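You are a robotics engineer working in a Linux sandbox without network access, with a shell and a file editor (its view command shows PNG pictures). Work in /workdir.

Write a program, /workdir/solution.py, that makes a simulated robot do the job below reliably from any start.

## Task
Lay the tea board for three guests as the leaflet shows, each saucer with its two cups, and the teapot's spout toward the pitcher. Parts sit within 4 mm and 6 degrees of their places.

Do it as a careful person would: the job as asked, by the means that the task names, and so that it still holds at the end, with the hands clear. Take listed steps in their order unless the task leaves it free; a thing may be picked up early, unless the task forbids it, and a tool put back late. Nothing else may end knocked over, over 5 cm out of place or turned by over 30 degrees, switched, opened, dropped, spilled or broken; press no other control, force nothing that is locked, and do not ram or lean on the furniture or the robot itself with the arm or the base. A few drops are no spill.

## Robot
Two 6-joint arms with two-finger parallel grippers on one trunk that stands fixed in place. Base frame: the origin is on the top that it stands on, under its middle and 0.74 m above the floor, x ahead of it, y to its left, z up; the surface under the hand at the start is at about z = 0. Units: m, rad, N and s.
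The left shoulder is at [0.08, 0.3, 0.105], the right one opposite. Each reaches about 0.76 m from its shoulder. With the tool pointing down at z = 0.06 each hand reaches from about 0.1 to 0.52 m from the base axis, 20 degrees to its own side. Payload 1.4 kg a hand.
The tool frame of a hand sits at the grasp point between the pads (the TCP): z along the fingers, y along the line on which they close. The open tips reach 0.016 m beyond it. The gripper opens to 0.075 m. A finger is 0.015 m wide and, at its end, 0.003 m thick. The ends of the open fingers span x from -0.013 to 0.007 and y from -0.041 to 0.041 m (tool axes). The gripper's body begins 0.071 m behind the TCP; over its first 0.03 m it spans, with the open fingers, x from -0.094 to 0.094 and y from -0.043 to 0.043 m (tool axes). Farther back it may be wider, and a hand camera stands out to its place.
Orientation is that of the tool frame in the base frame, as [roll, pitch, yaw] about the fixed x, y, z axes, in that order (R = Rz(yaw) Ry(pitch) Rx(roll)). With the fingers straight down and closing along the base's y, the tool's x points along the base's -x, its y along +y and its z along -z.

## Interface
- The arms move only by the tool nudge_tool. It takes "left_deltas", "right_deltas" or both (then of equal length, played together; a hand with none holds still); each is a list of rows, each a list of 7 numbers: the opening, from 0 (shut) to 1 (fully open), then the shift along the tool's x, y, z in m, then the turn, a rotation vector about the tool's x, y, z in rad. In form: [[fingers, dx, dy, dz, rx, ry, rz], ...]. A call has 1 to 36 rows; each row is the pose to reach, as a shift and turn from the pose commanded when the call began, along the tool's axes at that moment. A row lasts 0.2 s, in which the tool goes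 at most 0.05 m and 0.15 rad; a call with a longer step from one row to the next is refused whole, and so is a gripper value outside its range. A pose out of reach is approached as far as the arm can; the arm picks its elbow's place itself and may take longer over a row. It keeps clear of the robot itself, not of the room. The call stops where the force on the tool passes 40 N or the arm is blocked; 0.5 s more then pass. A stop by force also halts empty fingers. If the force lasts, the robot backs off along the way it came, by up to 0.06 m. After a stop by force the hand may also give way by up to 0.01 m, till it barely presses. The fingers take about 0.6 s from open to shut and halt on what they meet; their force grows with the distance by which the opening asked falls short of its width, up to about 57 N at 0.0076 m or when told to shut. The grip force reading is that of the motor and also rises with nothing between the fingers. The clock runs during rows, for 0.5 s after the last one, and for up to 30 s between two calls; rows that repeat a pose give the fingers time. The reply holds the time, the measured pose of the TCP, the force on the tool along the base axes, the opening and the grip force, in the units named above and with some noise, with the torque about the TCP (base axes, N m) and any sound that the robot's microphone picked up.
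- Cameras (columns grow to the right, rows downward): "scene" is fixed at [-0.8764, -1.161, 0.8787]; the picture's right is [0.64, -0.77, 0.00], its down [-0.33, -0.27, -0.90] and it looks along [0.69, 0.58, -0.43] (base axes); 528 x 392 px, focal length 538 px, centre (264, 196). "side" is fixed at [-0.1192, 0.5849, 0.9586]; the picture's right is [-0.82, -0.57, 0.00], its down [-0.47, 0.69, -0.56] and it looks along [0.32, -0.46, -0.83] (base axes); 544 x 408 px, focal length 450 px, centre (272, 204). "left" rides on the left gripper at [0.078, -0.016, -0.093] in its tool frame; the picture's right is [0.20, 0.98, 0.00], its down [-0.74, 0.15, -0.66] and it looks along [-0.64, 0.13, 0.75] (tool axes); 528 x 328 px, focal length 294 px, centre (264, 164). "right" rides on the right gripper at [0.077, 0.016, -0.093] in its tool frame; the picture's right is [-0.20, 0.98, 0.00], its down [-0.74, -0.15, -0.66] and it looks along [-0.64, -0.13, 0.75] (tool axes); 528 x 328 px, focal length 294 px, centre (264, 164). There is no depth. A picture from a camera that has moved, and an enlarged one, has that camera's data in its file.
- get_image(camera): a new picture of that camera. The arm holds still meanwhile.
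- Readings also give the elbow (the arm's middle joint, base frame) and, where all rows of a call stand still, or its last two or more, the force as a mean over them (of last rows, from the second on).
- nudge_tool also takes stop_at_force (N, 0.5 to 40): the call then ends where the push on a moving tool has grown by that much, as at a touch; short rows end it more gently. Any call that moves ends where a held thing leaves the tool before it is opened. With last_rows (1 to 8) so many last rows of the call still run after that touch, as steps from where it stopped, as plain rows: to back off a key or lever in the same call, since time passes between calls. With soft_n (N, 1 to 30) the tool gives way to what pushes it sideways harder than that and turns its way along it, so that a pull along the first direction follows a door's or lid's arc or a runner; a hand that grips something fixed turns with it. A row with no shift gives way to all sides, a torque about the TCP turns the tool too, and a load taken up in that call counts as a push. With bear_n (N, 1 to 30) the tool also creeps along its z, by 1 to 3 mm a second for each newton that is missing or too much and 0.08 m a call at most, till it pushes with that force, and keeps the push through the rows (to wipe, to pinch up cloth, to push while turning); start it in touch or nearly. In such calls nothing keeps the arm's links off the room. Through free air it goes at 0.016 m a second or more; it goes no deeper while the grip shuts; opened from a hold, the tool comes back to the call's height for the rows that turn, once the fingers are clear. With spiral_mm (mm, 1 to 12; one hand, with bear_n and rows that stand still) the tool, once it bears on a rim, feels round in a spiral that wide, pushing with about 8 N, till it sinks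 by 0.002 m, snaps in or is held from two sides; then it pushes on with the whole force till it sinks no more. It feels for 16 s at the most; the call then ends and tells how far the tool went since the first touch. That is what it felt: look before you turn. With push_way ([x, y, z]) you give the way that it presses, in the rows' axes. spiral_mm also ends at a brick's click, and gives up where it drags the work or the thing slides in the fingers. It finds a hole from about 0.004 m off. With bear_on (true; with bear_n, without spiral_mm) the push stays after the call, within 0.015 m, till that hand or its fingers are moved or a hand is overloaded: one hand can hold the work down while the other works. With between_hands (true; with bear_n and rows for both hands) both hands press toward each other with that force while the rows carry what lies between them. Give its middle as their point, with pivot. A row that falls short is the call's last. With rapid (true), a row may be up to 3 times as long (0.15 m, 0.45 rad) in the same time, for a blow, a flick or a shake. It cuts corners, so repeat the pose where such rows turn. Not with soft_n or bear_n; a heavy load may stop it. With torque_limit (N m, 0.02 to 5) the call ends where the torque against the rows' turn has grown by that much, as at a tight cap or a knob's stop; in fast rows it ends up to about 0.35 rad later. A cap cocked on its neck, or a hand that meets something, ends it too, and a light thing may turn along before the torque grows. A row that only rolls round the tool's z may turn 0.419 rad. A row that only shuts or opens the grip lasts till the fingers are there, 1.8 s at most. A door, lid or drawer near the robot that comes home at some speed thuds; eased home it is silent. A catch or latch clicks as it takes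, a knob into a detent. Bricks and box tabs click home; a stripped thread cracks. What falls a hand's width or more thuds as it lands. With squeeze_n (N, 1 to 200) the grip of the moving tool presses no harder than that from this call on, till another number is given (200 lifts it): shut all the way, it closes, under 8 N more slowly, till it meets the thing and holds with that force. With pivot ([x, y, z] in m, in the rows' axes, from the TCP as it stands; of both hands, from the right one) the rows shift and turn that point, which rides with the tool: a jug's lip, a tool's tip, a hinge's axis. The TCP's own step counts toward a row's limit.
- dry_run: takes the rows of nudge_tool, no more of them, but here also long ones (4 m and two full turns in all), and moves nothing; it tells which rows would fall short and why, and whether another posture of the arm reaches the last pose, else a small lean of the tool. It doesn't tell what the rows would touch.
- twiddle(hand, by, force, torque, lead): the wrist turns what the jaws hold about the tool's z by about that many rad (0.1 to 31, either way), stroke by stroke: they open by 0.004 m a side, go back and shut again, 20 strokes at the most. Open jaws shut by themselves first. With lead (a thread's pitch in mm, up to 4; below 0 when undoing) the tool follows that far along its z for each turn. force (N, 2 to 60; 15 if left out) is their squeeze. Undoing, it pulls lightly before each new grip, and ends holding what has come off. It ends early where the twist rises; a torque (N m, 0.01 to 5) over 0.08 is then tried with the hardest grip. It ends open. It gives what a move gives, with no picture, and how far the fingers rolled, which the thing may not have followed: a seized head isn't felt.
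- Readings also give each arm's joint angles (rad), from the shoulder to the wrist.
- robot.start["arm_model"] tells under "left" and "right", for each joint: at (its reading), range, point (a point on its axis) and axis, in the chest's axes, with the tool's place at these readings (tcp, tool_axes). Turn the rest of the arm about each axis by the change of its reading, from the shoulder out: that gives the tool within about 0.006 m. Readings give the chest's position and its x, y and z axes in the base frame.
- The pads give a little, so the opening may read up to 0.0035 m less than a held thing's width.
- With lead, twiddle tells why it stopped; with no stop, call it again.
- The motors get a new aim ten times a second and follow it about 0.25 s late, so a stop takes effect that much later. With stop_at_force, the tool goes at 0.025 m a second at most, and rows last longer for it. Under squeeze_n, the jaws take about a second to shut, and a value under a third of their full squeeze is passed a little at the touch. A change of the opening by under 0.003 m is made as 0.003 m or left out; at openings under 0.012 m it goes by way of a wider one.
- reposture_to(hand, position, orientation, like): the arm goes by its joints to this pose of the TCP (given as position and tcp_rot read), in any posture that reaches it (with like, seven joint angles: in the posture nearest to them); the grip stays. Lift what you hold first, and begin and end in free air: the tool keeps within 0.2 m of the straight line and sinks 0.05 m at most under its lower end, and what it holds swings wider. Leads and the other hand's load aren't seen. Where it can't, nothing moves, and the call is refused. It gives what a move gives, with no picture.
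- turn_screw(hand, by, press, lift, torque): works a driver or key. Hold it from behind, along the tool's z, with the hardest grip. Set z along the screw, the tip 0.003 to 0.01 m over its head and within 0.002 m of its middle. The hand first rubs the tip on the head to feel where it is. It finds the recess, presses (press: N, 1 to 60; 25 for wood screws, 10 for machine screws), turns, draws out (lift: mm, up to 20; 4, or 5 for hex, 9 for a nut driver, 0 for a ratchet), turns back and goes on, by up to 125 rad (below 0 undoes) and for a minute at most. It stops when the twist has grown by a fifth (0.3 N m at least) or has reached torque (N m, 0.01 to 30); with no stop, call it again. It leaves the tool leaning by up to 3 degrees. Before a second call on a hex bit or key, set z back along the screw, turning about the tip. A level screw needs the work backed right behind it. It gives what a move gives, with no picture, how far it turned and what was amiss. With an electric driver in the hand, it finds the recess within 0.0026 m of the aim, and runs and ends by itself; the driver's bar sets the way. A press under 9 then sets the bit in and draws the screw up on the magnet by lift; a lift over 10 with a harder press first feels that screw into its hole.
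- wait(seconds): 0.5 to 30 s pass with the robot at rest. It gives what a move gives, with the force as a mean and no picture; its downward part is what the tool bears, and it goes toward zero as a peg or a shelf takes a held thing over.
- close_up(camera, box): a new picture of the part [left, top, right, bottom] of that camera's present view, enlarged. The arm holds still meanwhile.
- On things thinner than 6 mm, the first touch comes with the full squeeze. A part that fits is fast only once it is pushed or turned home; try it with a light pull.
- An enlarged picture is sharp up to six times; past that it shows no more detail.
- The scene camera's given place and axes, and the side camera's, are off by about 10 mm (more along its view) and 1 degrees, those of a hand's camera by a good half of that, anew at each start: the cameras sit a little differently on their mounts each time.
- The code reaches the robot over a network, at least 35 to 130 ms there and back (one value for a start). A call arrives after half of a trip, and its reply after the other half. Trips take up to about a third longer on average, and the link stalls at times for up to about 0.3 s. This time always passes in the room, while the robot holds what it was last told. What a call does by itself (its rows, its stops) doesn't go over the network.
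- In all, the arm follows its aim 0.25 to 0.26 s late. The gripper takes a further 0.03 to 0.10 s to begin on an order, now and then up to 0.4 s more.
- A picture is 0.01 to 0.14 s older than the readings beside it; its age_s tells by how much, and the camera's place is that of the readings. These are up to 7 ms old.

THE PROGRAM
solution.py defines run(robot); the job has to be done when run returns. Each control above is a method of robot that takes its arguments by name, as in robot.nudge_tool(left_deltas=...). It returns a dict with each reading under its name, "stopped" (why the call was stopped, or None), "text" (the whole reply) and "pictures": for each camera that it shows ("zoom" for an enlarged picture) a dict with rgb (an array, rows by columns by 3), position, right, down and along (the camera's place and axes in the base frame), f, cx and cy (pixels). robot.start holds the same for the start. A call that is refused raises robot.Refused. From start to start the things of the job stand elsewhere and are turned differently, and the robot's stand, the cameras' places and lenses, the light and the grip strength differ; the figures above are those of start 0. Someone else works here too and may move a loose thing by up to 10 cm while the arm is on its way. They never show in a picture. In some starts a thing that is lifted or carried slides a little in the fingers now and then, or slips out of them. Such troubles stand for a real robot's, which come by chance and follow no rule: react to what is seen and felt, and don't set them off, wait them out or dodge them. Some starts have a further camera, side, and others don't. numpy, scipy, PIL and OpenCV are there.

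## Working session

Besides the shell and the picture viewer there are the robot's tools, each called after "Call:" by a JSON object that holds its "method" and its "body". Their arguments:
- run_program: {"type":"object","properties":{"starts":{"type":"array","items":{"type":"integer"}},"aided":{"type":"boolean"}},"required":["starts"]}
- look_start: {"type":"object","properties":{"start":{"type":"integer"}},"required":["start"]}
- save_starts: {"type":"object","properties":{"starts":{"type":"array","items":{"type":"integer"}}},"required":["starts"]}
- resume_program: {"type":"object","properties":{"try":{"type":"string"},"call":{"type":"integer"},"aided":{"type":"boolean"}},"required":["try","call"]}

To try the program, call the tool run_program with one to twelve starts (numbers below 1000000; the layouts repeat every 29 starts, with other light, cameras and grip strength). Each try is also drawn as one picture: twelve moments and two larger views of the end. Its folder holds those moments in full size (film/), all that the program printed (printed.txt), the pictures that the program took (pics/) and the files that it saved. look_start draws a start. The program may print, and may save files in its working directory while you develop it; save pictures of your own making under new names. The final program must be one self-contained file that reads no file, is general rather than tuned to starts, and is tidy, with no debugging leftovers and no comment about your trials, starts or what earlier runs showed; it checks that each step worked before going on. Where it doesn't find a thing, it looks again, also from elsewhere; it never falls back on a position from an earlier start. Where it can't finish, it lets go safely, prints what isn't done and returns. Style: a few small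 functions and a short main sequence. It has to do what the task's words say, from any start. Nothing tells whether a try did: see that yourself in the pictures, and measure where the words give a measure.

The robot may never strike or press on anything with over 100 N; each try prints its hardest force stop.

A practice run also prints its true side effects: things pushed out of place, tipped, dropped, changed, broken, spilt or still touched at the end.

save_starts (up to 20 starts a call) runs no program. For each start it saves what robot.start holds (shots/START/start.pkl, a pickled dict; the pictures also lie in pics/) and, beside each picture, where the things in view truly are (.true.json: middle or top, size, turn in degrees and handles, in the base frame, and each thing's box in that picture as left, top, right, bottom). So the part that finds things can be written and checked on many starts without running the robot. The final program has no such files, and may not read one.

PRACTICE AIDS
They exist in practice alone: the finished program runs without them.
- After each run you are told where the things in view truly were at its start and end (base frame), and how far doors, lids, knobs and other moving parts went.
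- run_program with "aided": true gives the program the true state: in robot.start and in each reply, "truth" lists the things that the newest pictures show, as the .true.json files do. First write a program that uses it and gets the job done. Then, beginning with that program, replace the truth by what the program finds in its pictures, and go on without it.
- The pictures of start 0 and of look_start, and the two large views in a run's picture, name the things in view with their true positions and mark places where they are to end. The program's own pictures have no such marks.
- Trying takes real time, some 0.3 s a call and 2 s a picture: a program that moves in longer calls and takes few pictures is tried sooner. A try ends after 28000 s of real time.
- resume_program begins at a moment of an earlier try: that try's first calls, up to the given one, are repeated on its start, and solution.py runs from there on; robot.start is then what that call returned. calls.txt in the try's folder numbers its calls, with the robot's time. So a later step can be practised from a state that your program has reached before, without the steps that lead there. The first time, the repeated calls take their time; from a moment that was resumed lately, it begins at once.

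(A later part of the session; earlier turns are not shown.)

```bash
cd /workdir/dev; grep -v "see \|STOP" ../runs/038_start2006/log.txt | cut -c1-170 | sed -n 2,120p
```

```text
[44 59s] RIGHT scoop 0 [492.3 178.    6. ] 1.4 left w12 0 > 70 up 70 [ 256.4 -252.7]
[52 102s] grasp [-0.4  0.4  4.5 -0.2  0.4 -0.3]
[53 104s] SEARCH scoop
[68 161s] FOUND scoop [498.6 175.9   6.1] 0 table truth ([0.507, 0.181, 0.006], 90)
[68 161s] ROLL 70 25 from 0 let go 70 now 0 off [242.2 428.6 -31.5]
[68 161s] RIGHT scoop 0 [498.6 175.9   6.1] 1.6 left w12 0 > 70 up 70 [ 218.8 -319.8]
[71 190s] SEARCH scoop
[78 208s] find scoop 0.62 False False [490.7 104.3   6.7]
[78 208s] find scoop 0.57 True True [495.  106.3   4.3]
[78 208s] find scoop 0.35 True True [494.1 144.3   5.4]
[78 208s] find scoop 0.25 True True [493.  -78.8   5.6]
[78 208s] find scoop 0.21 True False [510.6 -88.1   6.2]
[78 208s] FOUND scoop [496.  173.7   6.1] 0 table truth ([0.507, 0.181, 0.006], 90)
[78 208s] ROLL 70 25 from 0 let go -70 now 0 off [277.1 493.5 -31.6]
[78 208s] RIGHT scoop 0 [496.  173.7   6.1] 2.4 left w12 0 > 70 up 70 [ 219.1 -319.5]
[87 243s] grasp [ 0.   3.2  3.7  1.  -0.3 -0.1]
[88 244s] SEARCH scoop
[95 262s] find scoop 0.56 False False [490.5 104.8   6.5]
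[95 262s] find scoop 0.55 True True [492.5 105.8   5. ]
[95 262s] find scoop 0.22 True False [507.2 -89.1   5.8]
[95 262s] find scoop 0.12 True True [485.8  66.1   5.4]
[95 262s] FOUND scoop [495.7 174.3   6. ] 0 table truth ([0.507, 0.181, 0.006], 90)
[95 262s] ROLL 70 25 from 0 let go -70 now 0 off [276.6 493.7 -31.6]
[95 262s] RIGHT scoop 0 [495.7 174.3   6. ] 2.1 left w12 0 > 54 up 54 [ 415.7 -132.8]
[105 299s] grasp [-2.2  0.1  2.8 -0.2  0.4 -0.3]
[115 318s] find scoop 0.87 False False [ 405.8 -127.1    5.9]
[115 318s] find scoop 0.18 True False [ 425.  -518.1    5.3]
[115 318s] SEARCH scoop
[124 344s] find scoop 0.80 False False [ 406.1 -129.4    8.7]
[124 344s] find scoop 0.78 True True [ 403.9 -127.5    4.2]
[124 344s] find scoop 0.20 True False [477.8 -67.8   5.2]
[124 344s] FOUND scoop [ 377.7 -192.1    6.1] 0 table truth ([0.392, -0.183, 0.006], 90)
[124 344s] ROLL 54 34 from 0 let go -54 now 0 off [-38.  -59.4 -40.5]
[124 344s] RIGHT scoop 0 [ 377.7 -192.1    6.1] 0.7 right w12 0 > 54 up 54 [ 526.3 -446.1]
[132 374s] grasp [ 1.  -0.6  1.6 -0.2 -0.2  0.1]
[141 389s] find scoop 0.82 False False [ 530.7 -444.2    5.7]
[141 389s] find scoop 0.14 True False [ 764.9 -567.6    5.8]
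[141 389s] SEARCH scoop
[147 403s] find scoop 0.81 False False [ 530.8 -448.9    9.2]
[147 403s] find scoop 0.81 True True [ 532.6 -447.     6. ]
[147 403s] find scoop 0.05 True False [ 681.9 -550.4    4.5]
[147 403s] find scoop 0.02 True False [ 432.  -554.4    1.7]
[147 403s] find scoop -0.10 True False [ 518.5 -387.8    5. ]
[147 403s] find scoop -0.39 True False [ 157.3 -985.5    1.1]
[147 403s] FOUND scoop [ 514.6 -381.1    6.1] 0 table truth ([0.526, -0.373, 0.006], 90)
[147 403s] ROLL 54 34 from 0 let go 54 now 0 off [-11.7  64.9 -40.5]
[147 403s] RIGHT scoop 0 [ 514.6 -381.1    6.1] 0.8 right w12 0 > 54 up 54 [ 370.5 -269.4]
[155 435s] grasp [ 0.2  0.7  1.1  0.  -0.5 -0.1]
[164 447s] find scoop 0.61 False False [ 363.3 -264.5    6.7]
[164 447s] SEARCH scoop
[171 463s] find scoop 0.63 False False [ 363.3 -266.1    4.9]
[171 463s] find scoop 0.63 True True [ 361.3 -265.1    6.5]
[171 463s] FOUND scoop [ 364.7 -196.8    6. ] 0 table truth ([0.382, -0.189, 0.01], 87)
[171 463s] ROLL 54 34 from 0 let go 54 now 0 off [ -5.8  72.6 -40.6]
[171 463s] RIGHT scoop 0 [ 364.7 -196.8    6. ] 0.8 right w12 0 > 54 up 54 [ 526.9 -439.2]
[173 486s] find scoop 0.42 False False [ 368.4 -134.8    5.9]
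[173 486s] SEARCH scoop
[181 508s] find scoop 0.45 False False [ 365.8 -265.2    5. ]
[181 508s] find scoop 0.44 True True [ 362.6 -265.4    5.7]
[181 508s] find scoop 0.40 True False [  58.8 -108.1    6. ]
[181 508s] find scoop 0.18 True False [ 772.6 -108.4    6.4]
[181 508s] FOUND scoop [ 366.  -196.2    6. ] 0 table truth ([0.382, -0.189, 0.01], 87)
[181 508s] ROLL 54 18 from 0 let go 54 now 0 off [-160.8  242.9  -24.5]
[181 508s] RIGHT scoop 0 [ 366.  -196.2    6. ] 1.0 right w12 0 > 54 up 54 [ 352.9 -264.2]
[186 531s] grasp [ 0.3 -0.6  1.2  0.1 -0.2  0. ]
[195 541s] find scoop 0.57 False False [ 363.6 -254.8    6.7]
[195 541s] SEARCH scoop
[202 558s] find scoop 0.54 False False [ 358.6 -269.2    6.2]
[202 558s] find scoop 0.54 True True [ 356.  -269.4    7.1]
[202 558s] FOUND scoop [ 387.2 -204.7   11.8] 88 fallen truth ([0.402, -0.198, 0.01], 87)
[202 558s] ROLL 54 18 from 0 let go 54 now 88 off [ 34.3  59.5 -18.7]
[202 558s] RIGHT scoop 88 [ 387.2 -204.7   11.8] 1.5 right w12 37 > 65 up 34 [ 247.1 -247.3]
[204 579s] SEARCH scoop
[211 596s] find scoop 0.44 False False [ 355.3 -276.4    6.1]
[211 596s] find scoop 0.43 True True [ 356.4 -272.3    6. ]
[221 638s] find scoop 0.44 False False [ 355.6 -275.8    5.6]
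[221 638s] find scoop 0.26 True True [ 408.9 -159.4    5.1]
[221 638s] FOUND scoop [ 387.9 -203.5   13.9] 89 fallen truth ([0.402, -0.198, 0.01], 87)
[221 638s] ROLL 54 18 from 88 let go 34 now 89 off [140.7  43.8 -12.1]
[221 638s] RIGHT scoop 89 [ 387.9 -203.5   13.9] 1.9 right w12 28 > 48 up 129 [ 330.1 -227.7]
[223 658s] SEARCH scoop
[230 675s] find scoop 0.46 False False [ 358.  -269.     6.7]
[230 675s] find scoop 0.34 True True [ 414.2 -151.     5.2]
[230 675s] FOUND scoop [ 386.5 -207.    10. ] 89 fallen truth ([0.402, -0.198, 0.01], 87)
[230 675s] ROLL 40 14 from 89 let go 129 now 89 off [ 56.4  20.7 -12.1]
[230 675s] RIGHT scoop 89 [ 386.5 -207.    10. ] 2.7 right w12 43 > 57 up 49 [ 266.9 -235.9]
[236 698s] grasp [ 0.1 -1.4  1.1 -0.  -0.4  0.1]
[245 709s] find scoop 0.56 False False [ 288.6 -220.6    5.6]
[245 709s] SEARCH scoop
[251 725s] find scoop 0.76 False False [ 269.8 -217.3    4.8]
[251 725s] find scoop 0.75 True True [ 267.2 -216.7    6.8]
[251 725s] FOUND scoop [ 336.5 -227.4    3.4] 180 fallen truth ([0.352, -0.22, 0.006], 90)
[251 725s] ROLL 40 14 from 89 let go 49 now -180 off [ 69.7   8.5 -19. ]
[251 725s] RIGHT scoop 180 [ 336.5 -227.4    3.4] 1.4 right w12 0 > 40 up 140 [ 486.8 -298.5]
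[259 763s] grasp [ 0.  -0.5 -0.8  0.1 -0.3  0.1]
[268 775s] find scoop 0.65 False False [ 499.6 -299.7    6. ]
[268 775s] find scoop 0.42 True False [ 557.1 -547.     5.9]
[268 775s] SEARCH scoop
[274 789s] find scoop 0.65 False False [ 495.1 -296.3    8.9]
[274 789s] find scoop 0.64 True True [ 498.4 -298.8    7.4]
[274 789s] find scoop -0.09 True False [ 795.7 -219.5    7.6]
[274 789s] FOUND scoop [ 526.4 -359.2    7.7] 178 fallen truth ([0.542, -0.354, 0.006], 90)
[274 789s] ROLL 40 14 from -180 let go 140 now 178 off [ 39.6 -60.7 -17.9]
  File "solution.py", line 2238, in run
    job.lay()
    ~~~~~~~^^
  File "solution.py", line 2449, in lay
    raise Missing("trial over")
<run_path>.Missing: trial over

[275 813s] END real 1035 cpu 321 rss 264
```

```bash
cd /workdir/dev; cat src/p2b_models.py | sed -n 1,89p; grep -n "class Kind" -A95 src/p6_world.py
```

```text
def board_shape():
    saucers = [pocket((-60, y), 25.8, 49.8, 17.8, 20.5, 25, 1.5) for y in (-113, 0, 113)]
    return Shape(slab(100, 180, [(17, 0), (17, 23), (15, 25)]), *saucers, well((42, -118), 24, 20, 25, 1.5),
                 pocket((42, 25), 29.8, 62.8, 11.6, 8, 25, 1.5), pocket((42, 140), 33.7, 15.7, 6, 14, 25, 1.5))


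def grate_shape():
    slots = [Bar([(z, x - 1.7, x + 1.7, -17.6, 17.6) for z in (-1, 17.7)], cut=True)
             for x in (-51, -42, -33, 33, 42, 51)]
    return Shape(slab(62.1, 29.1, [(6.3, 0), (7.4, 1.2), (7.4, 6.2), (10.9, 6.2), (10.9, 16.6), (10, 17.5)]),
                 well((0, 0), 22.7, 13, 17.5, 0.8), *slots)


def teapot_shape():
    body = [(20.6, 0), (21.6, 1), (21.6, 5.7), (28.6, 9), (36, 19), (37.4, 29), (35.6, 38), (31.1, 46), (26, 50.8),
            (26, 60.8), (21.8, 60.8), (21.8, 51), (30, 38), (30, 22), (18, 8)]
    handle = [(-31, 43), (-48.5, 51.5), (-60.4, 42.8), (-60.9, 33.4), (-55.2, 23.3), (-45.9, 19.2), (-33, 16.7)]
    spout = [(34, 23.8, 7.8), (48.1, 30.2, 6.3), (54.2, 43.6, 5), (64.3, 56.2, 3.6)]
    return Shape(Sweep(body), Tube([(x, z, 3.6) for x, z in handle]), Tube(spout))


def scoop_shape():
    outline = [(84.4, 6.3, 4.9), (98, 11.1, 4.8), (127.6, 11.2, 0.8), (138, 6, -6)]
    walls = [Bar([(z, -6, top, *sorted((side * y, side * (y - 2.3)))) for z, y, top in outline[:3]])
             for side in (-1, 1)]
    return Shape(peg(HANDLE), Bar([(z, -6, -2.2, -y, y) for z, y, _ in outline]), *walls)


def finger_shape(side, extra=0.0):
    sections = [(-58, -72, 6.8, 2.8, 24.5), (-38, -49.3, 6.8, 1.8, 17.1), (-18, -32, 6.6, 0.7, 8.5),
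                (2, -14.7, 6.3, -0.3, 4.1), (13.9 + extra, -4.7, 6, 0, 2.6)]
    return Shape(Bar([(z, x0 - extra, x1 + extra, *sorted((side * (y0 - extra), side * (y1 + extra))))
                      for z, x0, x1, y0, y1 in sections]))


def finger_points(gap):
    return np.vstack([(FINGER_BODY + [0, gap / 2, 0]) * [1, side, 1] for side in FINGERS])


HANDLE = [(0, 4), (2, 6), (84.3, 6)]
SHAPES = {
    "board": board_shape(),
    "pan": Shape(slab(62, 29, [(10.7, 0), (10.7, 29.4), (7.9, 29.4), (7.9, 3.4)])),
    "grate": grate_shape(),
    "teapot": teapot_shape(),
    "infuser": Shape(Sweep([(19.3, 0), (21.3, 2.5), (21.3, 38), (26, 38), (26, 46.9), (24.9, 48), (17.9, 48),
                            (17.9, 2)])),
    "lid": Shape(Sweep([(15, 0), (17.3, 2.2), (17.3, 7), (26, 7), (26, 10.2), (16.8, 14.9), (6.4, 17.4), (7.1, 20),
                        (7.1, 29.6), (4, 32)])),
    "pitcher": Shape(Sweep([(23.1, 0), (23.1, 6.1), (26.9, 13), (28.4, 20), (28.6, 65.8), (25.2, 65.8), (25, 22),
                            (19.6, 8.5)], lip=(5.8, 0.31, 45))),
    "strainer": Shape(Sweep([(22.4, 0), (23.8, 1.2), (23.8, 7), (28.9, 7), (28.9, 19), (26.2, 19), (17.1, 3.3)])),
    "block": Shape(slab(33, 15, [(5.5, 0), (5.5, 49), (4.5, 50)]),
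                   *(peg([(10, 6.4), (48.4, 6.4), (50, 8), (51, 8)], x, cut=True) for x in (-18, 18))),
    "scoop": scoop_shape(),
    "brush": Shape(peg(HANDLE), Sweep([(5.2, 84), (5.2, 96), (5.7, 110), (4, 121), (0.8, 130)])),
    "saucer": Shape(slab(49.1, 25.1, [(17.1, 0), (17.1, 12.6), (15.6, 14.1)]),
                    well((-27, 0), 12, 9.2, 14.1, 1.1), well((22, 0), 15, 9.2, 14.1, 1.1)),
    "aroma cup": Shape(Sweep([(11.3, 0), (11.3, 5.6), (15.4, 13.4), (15.8, 49), (14.8, 50), (13.1, 50), (13, 18),
                              (9, 9)])),
    "tasting cup": Shape(Sweep([(14.4, 0), (14.4, 6.4), (21.7, 13.8), (23, 20), (23.5, 29.5), (20.8, 29.5), (17, 14),
                                (11.7, 7)])),
}
TINTED = {"brush": Shape(peg([(0, 6), (96, 6)]))}
FINGERS = {side: finger_shape(side) for side in (-1, 1)}
FINGER_SCREENS = {side: finger_shape(side, extra=1.5) for side in (-1, 1)}
FINGER_HEEL = Shape(Bar([(-66, -94, -45, 2, 25), (-47, -94, -45, 2, 21), (-44, -72, -45, 2, 20),
                         (-33, -50, -45, 1, 16)]))
FINGER_BODY = np.vstack([FINGERS[1].clouds[0] + [0, 0, 1.8 * MM], FINGERS[1].skin,
                         thinned(FINGER_HEEL.creases[0], 6 * MM)])
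PALM = box((-94, -62, -90), (10, 62, -56))
LINK_SCREENS = {1: box((-40, -45, -40), (40, 45, 300)), 2: box((-30, -40, -20), (280, 40, 100)),
                3: box((-40, -40, -40), (115, 40, 80)), 6: box((-82, -38, -205), (-6, 38, -90))}
HAND_BODY = np.vstack([crust((-94, -45, -101), (8, 45, -68)), crust((-80, -35, -205), (-8, 35, -95), 20),
                       crust((-8, -22, -150), (80, 22, -115), 20)])
FOREARM_BODY = crust((-30, -35, 20), (280, 35, 95), 35)
CAMERA_BODY = crust((-14, -11, -25), (14, 11, 2), 8)
LEAFLET = Shape(Bar([(0, -3, 150, -215, 215), (280, 115, 150, -215, 215)]))
FOOT = Shape(slab(36, 100, [(2, 0), (2, 4)]), Sweep([(45, 0), (45, 150)]))
POLE = Shape(Sweep([(50, 0), (50, 40)], at=(-5, 0)), Tube([(-5, 30, 32), (-5, 80, 32), (-60, 400, 32)]))
# The robot keeps these balls round its hand (x, y, z, radius) off its trunk and its upper arm.
HAND_BALLS = np.array([(-7, 34, -5, 44), (-7, -34, -5, 44), (-61, 36, -68, 60), (-61, -36, -68, 60), (0, 50, -57, 41),
                       (0, -50, -57, 41), (-44, 0, -151, 46), (78, -16, -117, 42)]) * MM
TRUNK = Shape(*(Bar([(z, 47, 73, y - 82, y + 82) for z in (-50, 43)]) for y in (-300, 300)),
              Tube([(-5, -50, 21), (-5, 90, 21)]))
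UPPER_ARM_BODY = Tube([(-4, 0, 22), (-4, 264, 22)])
PARKED_ARM = Shape(Sweep([(65, -9), (65, 500)], core=(170, 0), at=(165, 0)))


4:class Kind:
5-    """How a part is held and seated (mm), and what looks alike in it."""
6-    width: float = 0      # between the fingers
7-    depth: float = 0      # how far it sinks into its seat
8-    holds: tuple = ()     # where the fingertips take it as it rests, best first: (along its length, height)
9-    lean: float = 0       # by how many degrees the fingers may be out of level as they take it
10-    sides: int = 24       # from how many sides it can be taken
11-    ways: int = 1         # in how many turns it looks and fits alike; 0 for any
12-    faces: int = 1        # how many turns can be mistaken for one another
13-    drop: float = 0       # how far above its seat it is let go
14-    stick: float = 0      # for what rests lying: how far its middle is from its foot
15-    hollows: tuple = ()   # where fingertips can drag it: (along its length, height)
16-    waist: tuple = ()     # where else it can be taken when it has toppled: (width, height)
17-    squeeze: float = 20   # how hard it is held (N)
18-
19-    @cached_property
20-    def rest(self):
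21-        """Its pose when it rests on the table at the origin."""
22-        lying = shift(z=6 * MM) @ spin(Y_AXIS, -np.pi / 2) @ shift(z=-self.stick * MM)
23-        return lying if self.stick else np.eye(4)
24-
25-    @cached_property
26-    def turns(self):
27-        """The turns that can be mistaken for one another, along its own axes."""
28-        return inv(self.rest) @ spin(Z_AXIS, np.linspace(0, 2 * np.pi, self.faces, endpoint=False)) @ self.rest
29-
30-    @cached_property
31-    def alike(self):
32-        """The turns that make no difference."""
33-        return spin(Z_AXIS, np.linspace(0, 2 * np.pi, self.ways or 1, endpoint=False))
34-
35-    @property
36-    def open_gap(self):
37-        return min((self.width + (11 if self.stick else 16)) * MM, FULL_GAP)
38-
39-    @property
40-    def free_gap(self):
41-        return min((self.width + (24 if self.stick else 14)) * MM, FULL_GAP)
42-
43-    def grips(self, leans=(0,)):
44-        """The hand's poses on it and their drawbacks. Those in one column hold it alike."""
45-        tilt, turn = np.arange(-45, 71, 5) * DEG, np.linspace(0, 2 * np.pi, self.sides, endpoint=False)[:, None]
46-        slide, tips = np.transpose(self.holds)[..., None, None] * MM
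47-        lean = np.reshape(leans, (-1, 1, 1, 1, 1)) * self.lean * DEG
48-        height = np.maximum(tips, 1.2 * MM + (self.open_gap / 2 + 3 * MM) * np.abs(np.sin(lean)))
49-        height = height + 6.7 * MM * np.cos(tilt) + 6 * MM * np.abs(np.sin(tilt))
50-        grips = flat(slide, 0, height, turn) @ spin(X_AXIS, lean) @ spin(Y_AXIS, np.pi - tilt) @ inv(PINCH)
51-        grips = self.alike[:, None, None, None] @ inv(self.rest) @ grips
52-        drawback = 10 * np.abs(slide - slide[0]) + 0.6 * (tips > tips[0]) + 4 * np.abs(lean)
53-        rows = len(leans) * (self.ways or self.sides)
54-        return grips.reshape(rows, -1, 4, 4), np.broadcast_to(drawback, grips.shape[:-2]).reshape(rows, -1)
55-
56-    def clasps(self, shape):
57-        """The ways to take it along each of its axes when it has toppled: (its kind as taken that way, grips)."""
58-        around = spin(X_AXIS, [[0], [np.pi]]) @ spin(Y_AXIS, np.arange(0, 360, 10) * DEG) @ inv(PINCH)
59-        turns = np.linspace(0, np.pi, self.sides // 2, endpoint=False)[:, None, None]
60-        (_, tips), (length, _, tallness) = self.holds[0], (shape.high - shape.low) / MM
61-        ways = [(tallness, shift(*shape.middle) @ spin(X_AXIS, np.pi / 2) @ around)]
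62-        for width, height in filter(None, ((self.width, tips + 5), self.waist)):
63-            across = inv(self.rest) @ flat(0, 0, height * MM, turns) @ around
64-            ways += [(width, across)] + [(length, spin(Z_AXIS, np.pi / 2) @ across)] * (self.sides == 2)
65-        for width, grips in ways:
66-            if width < 68:
67-                kind = replace(self, width=width, squeeze=40)
68-                fingers = np.vstack([finger_points(gap) for gap in ((width + 5) * MM, kind.open_gap)])
69-                yield kind, grips[shape.distance(moved(grips, fingers)).min(-1) > 0]
70-
71-
72-FULL_GAP = 0.075
73-PINCH, TIP = shift(z=9 * MM), shift(0.6 * MM, 0, 15.7 * MM)
74-KINDS = {
75-    "board": Kind(faces=2),
76-    "pan": Kind(58, 17, ((0, 23), (25, 23)), lean=6, sides=2, ways=2, hollows=((0, 3.4),), waist=(58, 14), squeeze=40),
77-    "grate": Kind(58, 6, ((0, 8.3), (25, 8.3)), lean=5, sides=2, ways=2, hollows=((0, 13),), waist=(58, 8), squeeze=40),
78-    "teapot": Kind(52, 4.5, ((0, 51), (0, 54)), faces=6, waist=(43, -2)),
79-    "infuser": Kind(52, 38, ((0, 39), (0, 41)), ways=0, waist=(42.6, 20)),
80-    "lid": Kind(14, 7, ((0, 20), (0, 24)), ways=0, waist=(52, 8.5)),
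81-    "pitcher": Kind(57, 5, ((0, 52), (0, 59)), faces=10, waist=(57, 32)),
82-    "strainer": Kind(58, 7, ((0, 11.5), (0, 13.5)), ways=0, hollows=((0, 3.3),), waist=(58, 9.5)),
83-    "block": Kind(30, 11, ((0, 35), (16, 35), (0, 43)), lean=14, sides=2, ways=2, waist=(30, 22), squeeze=45),
84-    "scoop": Kind(12, 40, ((24, 2.5), (7, 2.5), (33, 2.5), (-5, 2.5)), lean=16, sides=2, faces=2, drop=22, stick=69,
85-                  hollows=((0, 12),), waist=(12, 2)),
86-    "brush": Kind(12, 40, ((3, 2.5), (-14, 2.5)), lean=16, sides=2, ways=4, faces=2, drop=22, stick=48,
87-                  hollows=((0, 12),)),
88-    "saucer": Kind(50, 4.5, ((0, 7.5), (-22, 7.5), (22, 7.5)), lean=5, sides=2, faces=2,
89-                   hollows=((22, 9.2), (-27, 9.2)), waist=(50, 4), squeeze=40),
90-    "aroma cup": Kind(31, 5, ((0, 37), (0, 44)), lean=10, ways=0, waist=(31, 25)),
91-    "tasting cup": Kind(46, 5, ((0, 20), (0, 24)), ways=0, hollows=((0, 7),), waist=(45, 17)),
92-}
93-IN_FINGERS = np.array([1.2 * MM, 0.5 * MM, 1.2 * MM, 1.2 * DEG, 2.5 * DEG, 1.2 * DEG])
94-ON_TABLE = np.array([1.2 * MM, 1.2 * MM, 0, 0, 0, 2.5 * DEG])
95-ON_SEAT, FALLEN = spread(1 * MM, 1.2 * DEG), spread(1.2 * MM, 2.5 * DEG)
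96-IN_SEAT = np.array([0.4 * MM, 0.4 * MM, 0.2 * MM, 0.2 * DEG, 0.2 * DEG, 1 * DEG])
97-
98-
99-class Thing(Frame):
```

```bash
cd /workdir/dev; grep -n "^class World" src/p6_world.py; sed -n '/def clues/,$p' src/p6_world.py | head -230
```

```text
303:class World:
    def clues(self, thing, views):
        """Points at which the thing seems to stand, or where its colour shows."""
        standing = sorted(self.candidates(thing, views), key=lambda candidate: -candidate[0])
        points = [moved(inv(view.room) @ seen, thing.shape.middle[None])[0]
                  for merit, _, view, seen in standing if merit > 0.12]
        points = (self.patches(thing, views) if thing.support else []) + points
        return [point for k, point in enumerate(points) if is_apart(point, points[:k], 0.03)]

    def try_pose(self, view, thing):
        """Fits the thing near a guessed pose: (merit, pose in the room)."""
        seen, prior = self.expected(view, thing, thing.shape)
        fit = fit_edges(view, thing.shape, seen, prior, self.screens(view, thing))
        if not fit:
            return 0.0, thing.local
        seen = seen @ pose_of(fit.step)
        shown = fit.count / (len(view.edges(thing.shape, seen, [])[0]) + 1)
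        shown *= view.contains(moved(seen, thing.shape.skin)).mean()
        return fit.hits * min(1, 0.6 + 0.5 * shown), thing.local @ pose_of(fit.step)

    def verify(self, views, thing):
        """How well the views bear out the thing's pose, by its edges and its colour."""
        counts, merits = [10], [0]
        for view in views:
            if fit := self.measure(view, thing):
                fill, spill = self.colour_match(view, thing, fit)
                counts.append(fit.count)
                merits.append(fit.hits - 0.5 * (1 - fill) - 1.3 * spill)
        return np.average(merits, weights=counts), sum(counts)

    def candidates(self, thing, views):
        """The likeliest places of the thing on the table: (merit, thing, view, pose in that camera's frame)."""
        guesses = []
        for _, pose, view in sorted(((*g, v) for v in views for g in self.guesses(v, thing)), key=lambda g: -g[0]):
            if len(guesses) < 6 and sum(np.linalg.norm((pose - other)[:3, 3]) < 0.04 for other, _ in guesses) < 2:
                guesses.append((pose, view))
        for guess, view in guesses:
            merit, pose = best_of(self.try_pose(view, thing.rest_at(guess @ turn, GUESSED))
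                                  for turn in thing.kind.turns)
            if merit > 0.45:
                yield self.verify(views, thing.rest_at(pose, GUESSED / 3))[0], thing, view, view.room @ pose

    def find(self, things, views, least=0.25):
        """Looks for the things anywhere on the table; a spot goes to the one that fits it best."""
        found = [candidate for thing in things for candidate in self.candidates(thing, views)]
        for merit, thing, view, seen in sorted(found, key=lambda candidate: -candidate[0]):
            pose = inv(view.room) @ seen
            middle = moved(pose, thing.shape.middle[None])
            taken = any(np.linalg.norm(middle - other.middle) < 0.03 for other in self.known())
            taken |= any(shape.distance(moved(inv(place), middle)) < 3 * MM for shape, place in self.solids())
            note("find", view, thing, merit, thing.known, taken, pose)
            if merit > least and not thing.known and not taken:
                self.settle(view, thing, pose)
                shown = {other: other.contains(moved(other.room @ pose, thing.shape.skin)).sum() for other in views}
                self.refine(sorted((other for other in views if other is not view), key=shown.get, reverse=True), thing)

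    def credit(self, views, thing):
        """How many edges speak for the thing's pose; fewer if it reaches into something, or its holes don't show."""
        merit, count = self.verify(views, thing)
        points = moved(thing.pose, thing.shape.skin)
        gaps = [other.shape.distance(moved(inv(other.pose), points)) for other in self.known(but=thing)]
        merit += 25 * min(np.min([points[:, 2], *gaps]) + 4 * MM, 0)
        merit += np.mean([holes_show(view, thing) for view in views])
        note("fallen", thing, merit, count)
        return (merit - 0.4) * count

    def identify(self, thing, views, points):
        """Looks whether the thing stands, or lies any way at one of the points; the pose with most credit counts."""
        start = self.filter.save()
        self.find([thing], views, 0.35)
        if not thing.support:
            return
        options = [(35, start), (1.25 * self.credit(views, thing) if thing.known else 0, self.filter.save())]
        turns = TUMBLES[:, :4 if thing.kind.ways else 1].reshape(-1, 4, 4) @ shift(*-thing.shape.middle)
        for point, k in product(points, range(len(views))):
            self.filter.load(start)
            fits = [self.try_pose(views[k], thing.lie_at(pose, TUMBLED)) for pose in shift(*point) @ turns]
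            for _ in range(4):
                pose = best_of(fits)[1]
                fits = [(merit * (other[:3, 2] @ pose[:3, 2] < 0.95), other) for merit, other in fits]
                self.filter.load(start)
                self.refine(views[k:] + views[:k], thing.lie_at(pose, TUMBLED / 2))
                thing.known = True
                options.append((self.credit(views, thing), self.filter.save()))
        self.filter.load(best_of(options)[1])

    def find_lip(self, views, thing):
        """Turns the pitcher's estimate to where its rim shows the lip, which is too slight to stand out in a fit."""
        turns = spin(Z_AXIS, np.arange(-30, 31, 3) * DEG)
        hits = np.zeros(len(turns))
        for view in views:
            if fit := self.measure(view, thing):
                pose = view.room @ thing.pose @ pose_of(fit.step * [1, 1, 1, 1, 1, 0])
                hits += rim_hits(view, thing.shape, pose, turns, self.screens(view, thing))
        note("lip", hits)
        if hits.max() > hits[9:12].max() + 3:
            thing.turn(turns[hits.argmax()])
            thing.loosen(np.diag([0, 0, 0, 0, 0, 2.5 * DEG]) ** 2)

    def find_seated(self, thing, views):
        """Looks whether a lost thing is on its seat. If nothing stands on it, its colour has to show there too."""
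        for view in views:
            self.track([view], self.things["board"])
        start = self.filter.save()
        thing.parent, thing.local = thing.support, thing.seat
        self.filter.reset(thing.span, thing.play() * 9)
        seen = self.track(views, thing, anew=True)
        fits = [(fit.count, fit.hits, self.colour_match(view, thing, fit)[0])
                for view in views if (fit := self.measure(view, thing)) and fit.count > 40]
        counts, hits, fills = np.reshape(fits, (-1, 3)).T
        note("seated", thing, seen, fits)
        if self.top_of(thing) is not thing:
            thing.known = seen is not False
        elif seen and fits:
            thing.known = np.average(hits, weights=counts) > (0.66 if len(fits) > 1 else 0.8) and fills.min() > 0.4
        if not thing.known:
            self.filter.load(start)

    def settle(self, view, thing, pose):
        """Takes a pose that was fitted in the view as that of a thing at rest on the table."""
        thing.rest_at(pose, ANYWHERE)
        thing.known = True
        seen = view.room @ pose
        fit = fit_edges(view, thing.shape, seen, np.diag(spread(0.3 * MM, 0.005) ** 2), self.screens(view, thing))
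        if fit:
            fit.pull += fit.info @ step_of(inv(thing.local) @ pose)
            self.accept(view, thing, thing.shape, fit)

    def find_leaflet(self, views):
        """Adds the leaflet as an obstacle, by the line behind the board where its white foot meets the table."""
        white = 0
        for view in views:
            paper = 1.0 * np.isin(view.colours, (GREY, BLUE)) - (view.colours == TABLE)
            white += from_above(view, paper * ~view.silhouette(self.screens(view, None)), 0, 0)
        board = self.things["board"].pose
        x, y, _ = np.moveaxis(moved(inv(board), GROUND), -1, 0)
        behind = (np.abs(x - 0.25) < 0.15) & (np.abs(y) < 0.2)
        yaws, scores = heading(board) + np.arange(-12, 13) * DEG, []
        for yaw in yaws:
            x, y, _ = np.moveaxis(moved(spin(Z_AXIS, -yaw), np.mgrid[-50:51, -50:51, 0:1].T[0] * CELL), -1, 0)
            line = (np.abs(x) < 0.012) * (np.abs(y) < 0.24) * np.where((x > 0) & (np.abs(y) < 0.21), 1.0, -1.0)
            scores.append(cv2.filter2D(np.clip(white, -1, 1), -1, line) * behind)
        turn, i, j = np.unravel_index(np.argmax(scores), np.shape(scores))
        note("leaflet", np.max(scores))
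        self.fixtures.append((LEAFLET, flat(*GROUND[i, j], yaws[turn])))

    def check_fingers(self, arm):
        """Locates the camera on its hand by the fingers that its first picture shows."""
        view = View(arm.camera, arm.camera.first, [arm])
        for side, finger in arm.fingers.items():
            pose, prior = self.expected(view, finger, FINGERS[side])
            fit = fit_edges(view, FINGERS[side], pose, prior, [(PALM, inv(arm.camera.local))])
            if fit and fit.hits > 0.5:
                self.accept(view, finger, FINGERS[side], fit)


def fit_doubt(view, shape, pose):
    """The covariance that is left in a perfect fit, by flaws of the model and of the picture."""
    sight = shape.middle - inv(pose)[:3, 3]
    distance = np.linalg.norm(sight)
    blur = 0.15 * MM + 0.25 * distance / view.focal
    cov = np.diag(spread(blur, 1.5 * blur / shape.radius) ** 2)
    cov[:3, :3] += np.outer(sight, sight) * (blur / shape.radius) ** 2
    centre = adjoint(shift(*shape.middle))
    return centre @ cov @ centre.T
```

```bash
cd /workdir/dev; sed -n '/^\[164 /,/^\[221 638s\] ROLL/p' ../runs/038_start2006/log.txt | cut -c1-260 | grep -v "find scoop"; ls ../runs/038_start2006/pics | sed -n 60,110p | tr '\n' ' '; cat ov.py | head -30
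```

```text
[164 447s] SEARCH scoop
      see S0:0.63*404 f3:0.63*399
[171 463s] FOUND scoop [ 364.7 -196.8    6. ] 0 table truth ([0.382, -0.189, 0.01], 87)
[171 463s] ROLL 54 34 from 0 let go 54 now 0 off [ -5.8  72.6 -40.6]
[171 463s] RIGHT scoop 0 [ 364.7 -196.8    6. ] 0.8 right w12 0 > 54 up 54 [ 526.9 -439.2]
      see teapot:287=80 !scoop:210=45 !infuser:24=49 strainer:40=54 lid:142=79
[173 486s] SEARCH scoop
[181 508s] FOUND scoop [ 366.  -196.2    6. ] 0 table truth ([0.382, -0.189, 0.01], 87)
[181 508s] ROLL 54 18 from 0 let go 54 now 0 off [-160.8  242.9  -24.5]
[181 508s] RIGHT scoop 0 [ 366.  -196.2    6. ] 1.0 right w12 0 > 54 up 54 [ 352.9 -264.2]
      see board:137=90<W6:75[-6.8  7.9 -0.   0.   0.   1.4]> teapot:297=93 scoop:153=71 lid:137=85
      see board:40=88 teapot:299=86 scoop:156=66 lid:148=85
[186 531s] grasp [ 0.3 -0.6  1.2  0.1 -0.2  0. ]
      see teapot:183=84 scoop:122=85 lid:48=83
      see board:26=93 teapot:189=82 !scoop:145=48 lid:140=76
[195 541s] SEARCH scoop
      see S0:0.55*367 f88:0.77*336 f88:0.77*326 f90:0.67*344
[202 558s] FOUND scoop [ 387.2 -204.7   11.8] 88 fallen truth ([0.402, -0.198, 0.01], 87)
[202 558s] ROLL 54 18 from 0 let go 54 now 88 off [ 34.3  59.5 -18.7]
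[202 558s] RIGHT scoop 88 [ 387.2 -204.7   11.8] 1.5 right w12 37 > 65 up 34 [ 247.1 -247.3]
      see board:552=84<W2.5:75[-0.2  3.2 -0.   0.  -0.   0.4]> teapot:147=93 scoop:186=93<W2.5:84[-1.7  0.7 -0.4  3.2 -0.7 -5.2]> infuser:92=91 lid:131=85
[204 579s] SEARCH scoop
      see f96:0.57*320 f89:0.82*293 f89:0.73*287
[221 638s] FOUND scoop [ 387.9 -203.5   13.9] 89 fallen truth ([0.402, -0.198, 0.01], 87)
[221 638s] ROLL 54 18 from 88 let go 34 now 89 off [140.7  43.8 -12.1]
059_left.png 067_left.json 067_left.png 069_left.json 069_left.png 074_right.json 074_right.png 077_right.json 077_right.png 081_left.json 081_left.png 085_right.json 085_right.png 089_left.json 089_left.png 092_left.json 092_left.png 094_left.json 094_left.png 098_right.json 098_right.png 102_left.json 102_left.png 105_left.json 105_left.png 112_left.json 112_left.png 114_left.json 114_left.png 118_right.json 118_right.png 122_left.json 122_left.png 125_left.json 125_left.png 135_left.json 135_left.png 141_left.json 141_left.png 145_right.json 145_right.png 149_right.json 149_right.png 151_right.json 151_right.png 154_right.json 154_right.png 156_right.json 156_right.png 164_right.json 164_right.png """ov.py run call[r][:thing]... : overlays from looks.pkl, enlarged round a thing"""
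import sys,pickle,types; from core import *; from mont import mont,Image; from replay import records,files
def pickles(path):
    f=open(path,'rb'); out=[]
    while True:
        try: out.append(pickle.load(f))
        except EOFError: return out
def looks(run): return {c:l for l in pickles(f'{run}/looks.pkl') for c in range(l['call'],l['last']+1)}
def scene(run,c,l,R):
    W=World(); p=dict(next(iter(R[c][2]['pictures'].values())),rgb=np.array(Image.open(files(run)[c]))[...,:3]); name=R[c][1]['camera']; W.fixtures.append((LEAFLET,l['leaflet']))
    N=types.SimpleNamespace; arms=[N(q=0,gap=g,assume=lambda q:0,screens=lambda gap,L=L,H=H:Arm.screens(N(hand=N(pose=H),foot=N(pose=np.eye(4)),chain=N(links=L)),gap)) for s,(L,H,g) in l['links'].items() if s==name or name in('scene','side')]
    for n,T in l['poses'].items(): W.things[n].local,W.things[n].known=T,True
    return W,View(N(pose=l['cameras'][name]),p,arms)
def draw(W,v,focus=None,size=640,marks=True):
    back=v.room; c,s=np.zeros(2),size/v.size[0]; h=int(size*v.size[1]/v.size[0])
    if focus:
        t=W.things[focus]; u=v.pixels(moved(back@t.pose,t.shape.skin)); w=np.ptp(u,axis=0).max()*1.25+20; s=size/w; c=(u.min(0)+u.max(0))/2-w/2; h=size
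    g=(v.rgb/max(np.percentile(v.rgb,99),60)).clip(0,1)**0.6*255
    im=cv2.warpAffine(g.astype('u1'),np.array([[s,0,-c[0]*s],[0,s,-c[1]*s]]),(size,h),flags=cv2.INTER_CUBIC)
    for t in W.known() if marks else []:
        T=back@t.pose
        if not v.contains(moved(T,t.shape.skin)).any(): continue
        for u in (v.pixels(moved(T,v.edges(t.shape,T,W.screens(v,t))[0]))-c)*s: cv2.circle(im,(int(u[0]*16),int(u[1]*16)),14,(255,255,0) if t.name==focus else (0,255,255),-1,cv2.LINE_AA,4)
    return im
if __name__=='__main__':
    run='/workdir/runs/'+sys.argv[1]; L=looks(run); R=records(run); ims=[]; size=640 if len(sys.argv)<7 else 500
    for a in sys.argv[2:]:
        c,_,f=a.partition(':'); raw=c.endswith('r'); c=min(L,key=lambda k:abs(k-int(c.rstrip('r')))); im=draw(*scene(run,c,L[c],R),f.replace('_',' ') or None,size,marks=not raw); cv2.putText(im,str(c),(5,20),0,.7,(255,0,255),2); ims.append(im)
    h=max(i.shape[0] for i in ims); ims=[np.pad(i,((0,h-i.shape[0]),(0,0),(0,0))) for i in ims]
    Image.fromarray(mont(ims,2 if len(ims)<5 else 3)).save('a.png')
```

```bash
cd /workdir/dev; export OMP_NUM_THREADS=1 OPENBLAS_NUM_THREADS=1; python ov.py 038_start2006 171:scoop 171r:scoop 173r:scoop 184r:scoop 204:scoop 204r:scoop; grep -n "TUMBLE" src/*.py; sed -n '/^class Thing/,/^def table_setting/p' src/p6_world.py
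```

```text
src/p6_world.py:243:TUMBLED = np.array([6 * MM, 6 * MM, 10 * MM, 0.25, 0.25, 0.25])
src/p6_world.py:244:TUMBLES = np.array([[spin(Z_AXIS, yaw * DEG) @ spin(Y_AXIS, tilt * DEG) @ spin(Z_AXIS, roll * DEG)
src/p6_world.py:538:        turns = TUMBLES[:, :4 if thing.kind.ways else 1].reshape(-1, 4, 4) @ shift(*-thing.shape.middle)
src/p6_world.py:541:            fits = [self.try_pose(views[k], thing.lie_at(pose, TUMBLED)) for pose in shift(*point) @ turns]
src/p6_world.py:546:                self.refine(views[k:] + views[:k], thing.lie_at(pose, TUMBLED / 2))
class Thing(Frame):
    """A part with its pose, and the seat on another part where it belongs."""

    def __init__(self, filter, name, colour, support=None, seat=None):
        super().__init__(filter, np.eye(4), np.zeros(6))
        self.name, self.colour, self.support, self.seat = name, colour, support, seat
        model = next(key for key in SHAPES if name.endswith(key))
        self.shape, self.tinted, self.kind = SHAPES[model], TINTED.get(model, SHAPES[model]), KINDS[model]
        self.known = self.placed = self.held = self.fallen = False
        self.seen_at = None

    @property
    def target(self):
        return self.support.pose @ self.seat

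    @property
    def stack(self):
        """The parts that are to be under it."""
        return [self.support, *self.support.stack] if self.support.support else []

    @property
    def stray(self):
        """How far it is to the side of its place on the board, by the play of its seat and of all under it."""
        lowest_first = [*self.stack[::-1], self]
        place = np.linalg.multi_dot([lowest_first[0].support.pose, *(part.seat for part in lowest_first)])
        return (self.pose - place)[:2] @ [0, 0, self.kind.depth * MM, 1]

    @property
    def middle(self):
        return moved(self.pose, self.shape.middle[None])[0]

    @property
    def up(self):
        """Where the side points that is on top when it rests."""
        ups = (self.pose @ self.kind.alike @ inv(self.kind.rest))[:, :3, 2]
        return ups[ups[:, 2].argmax()]

    @property
    def toppled(self):
        return self.parent is None and self.up[2] < np.cos(25 * DEG)

    @property
    def way_up(self):
        """How far it has to rise to be clear of what it stands on or in."""
        return 0.015 + (self.kind.depth * MM if self.parent else 0.02 * self.fallen)

    def fits(self, allowance=1.0, height=0.0):
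        """Whether it is in its seat, or that high over it."""
        miss = np.abs(step_of(inv(self.target @ shift(z=height)) @ self.pose))
        lifted = miss[2] + miss[3:5] @ self.shape.foot[::-1]
        errors = np.hypot(*miss[:2]), lifted, np.hypot(*miss[3:5]), miss[5] * (self.kind.ways > 0)
        return (errors < allowance * spread(2.8 * MM, 3.5 * DEG)[1:5]).all()

    def is_seated(self, allowance=1.0):
        in_seat = self.known and self.parent is self.support and self.fits(allowance)
        return in_seat and np.linalg.norm(self.stray) < 3.5 * MM * allowance

    def play(self):
        """The covariance of a small chance shift, as far as what bears it lets it go."""
        if self.held:
            return about(inv(self.local) @ PINCH, IN_FINGERS)
        if self.parent:
            return about(np.eye(4), IN_SEAT if self.placed else ON_SEAT)
        if self.fallen:
            return about(shift(*self.shape.middle), FALLEN * np.r_[[1] * 5, self.kind.ways > 0])
        return about(inv(self.kind.rest), ON_TABLE * np.r_[[1] * 5, self.kind.ways > 0])

    def turn(self, turn):
        """Takes it to be turned another way."""
        self.local = self.local @ turn
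        self.filter.replace(self.span, adjoint(inv(turn)) @ np.eye(len(self.filter.cov))[self.span])

    def hold(self, hand, level, grip):
        """Fixes it to a hand that has taken it near the grip `level`, which is like `grip`, and has squared it."""
        miss = step_of(inv(self.pose @ level @ PINCH) @ hand.pose @ PINCH) * [1, 0, 1, 0, 1, 0]
        self.parent, self.local = hand, PINCH @ inv(grip @ PINCH @ pose_of(miss))
        self.held, self.placed, self.fallen = True, False, False
        self.filter.reset(self.span, self.play())

    def release(self, support):
        """Leaves it on its support, or else on the table."""
        pose, self.held = self.pose, False
        if support:
            self.bed()
        elif self.lie_at(pose, FALLEN).up[2] > np.cos(10 * DEG):
            self.rest_at(pose, ON_TABLE)

    def rest_at(self, pose, sigma):
        """Takes it to rest on the table, near a pose."""
        spot = max(pose @ self.kind.alike @ inv(self.kind.rest), key=lambda spot: spot[2, 2].round(3))
        self.parent, self.local, self.fallen = None, flat(*spot[:2, 3], 0, heading(spot)) @ self.kind.rest, False
        sigma = sigma * np.r_[[1] * 5, self.kind.ways > 0] + spread(0.2 * MM, 0.002)
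        self.filter.reset(self.span, about(inv(self.kind.rest), sigma))
        return self

    def lie_at(self, pose, sigma):
        """Takes it to have fallen, and to lie on anything, near a pose."""
        self.parent, self.local, self.fallen = None, pose, True
        self.filter.reset(self.span, about(inv(pose) @ shift(*self.middle), sigma))
        return self

    def bed(self):
        """Takes it to lie in its seat; a round seat leaves it its turn."""
        turn = heading(inv(self.target) @ self.pose) * (self.kind.sides > 2)
        self.parent, self.local = self.support, self.seat @ spin(Z_AXIS, turn)
        self.filter.reset(self.span, about(np.eye(4), 1.6 * IN_SEAT))

    def lose(self):
        self.seen_at = self.local = self.pose
        self.parent, self.known, self.placed, self.held = None, False, False, False


def table_setting(filter):
```

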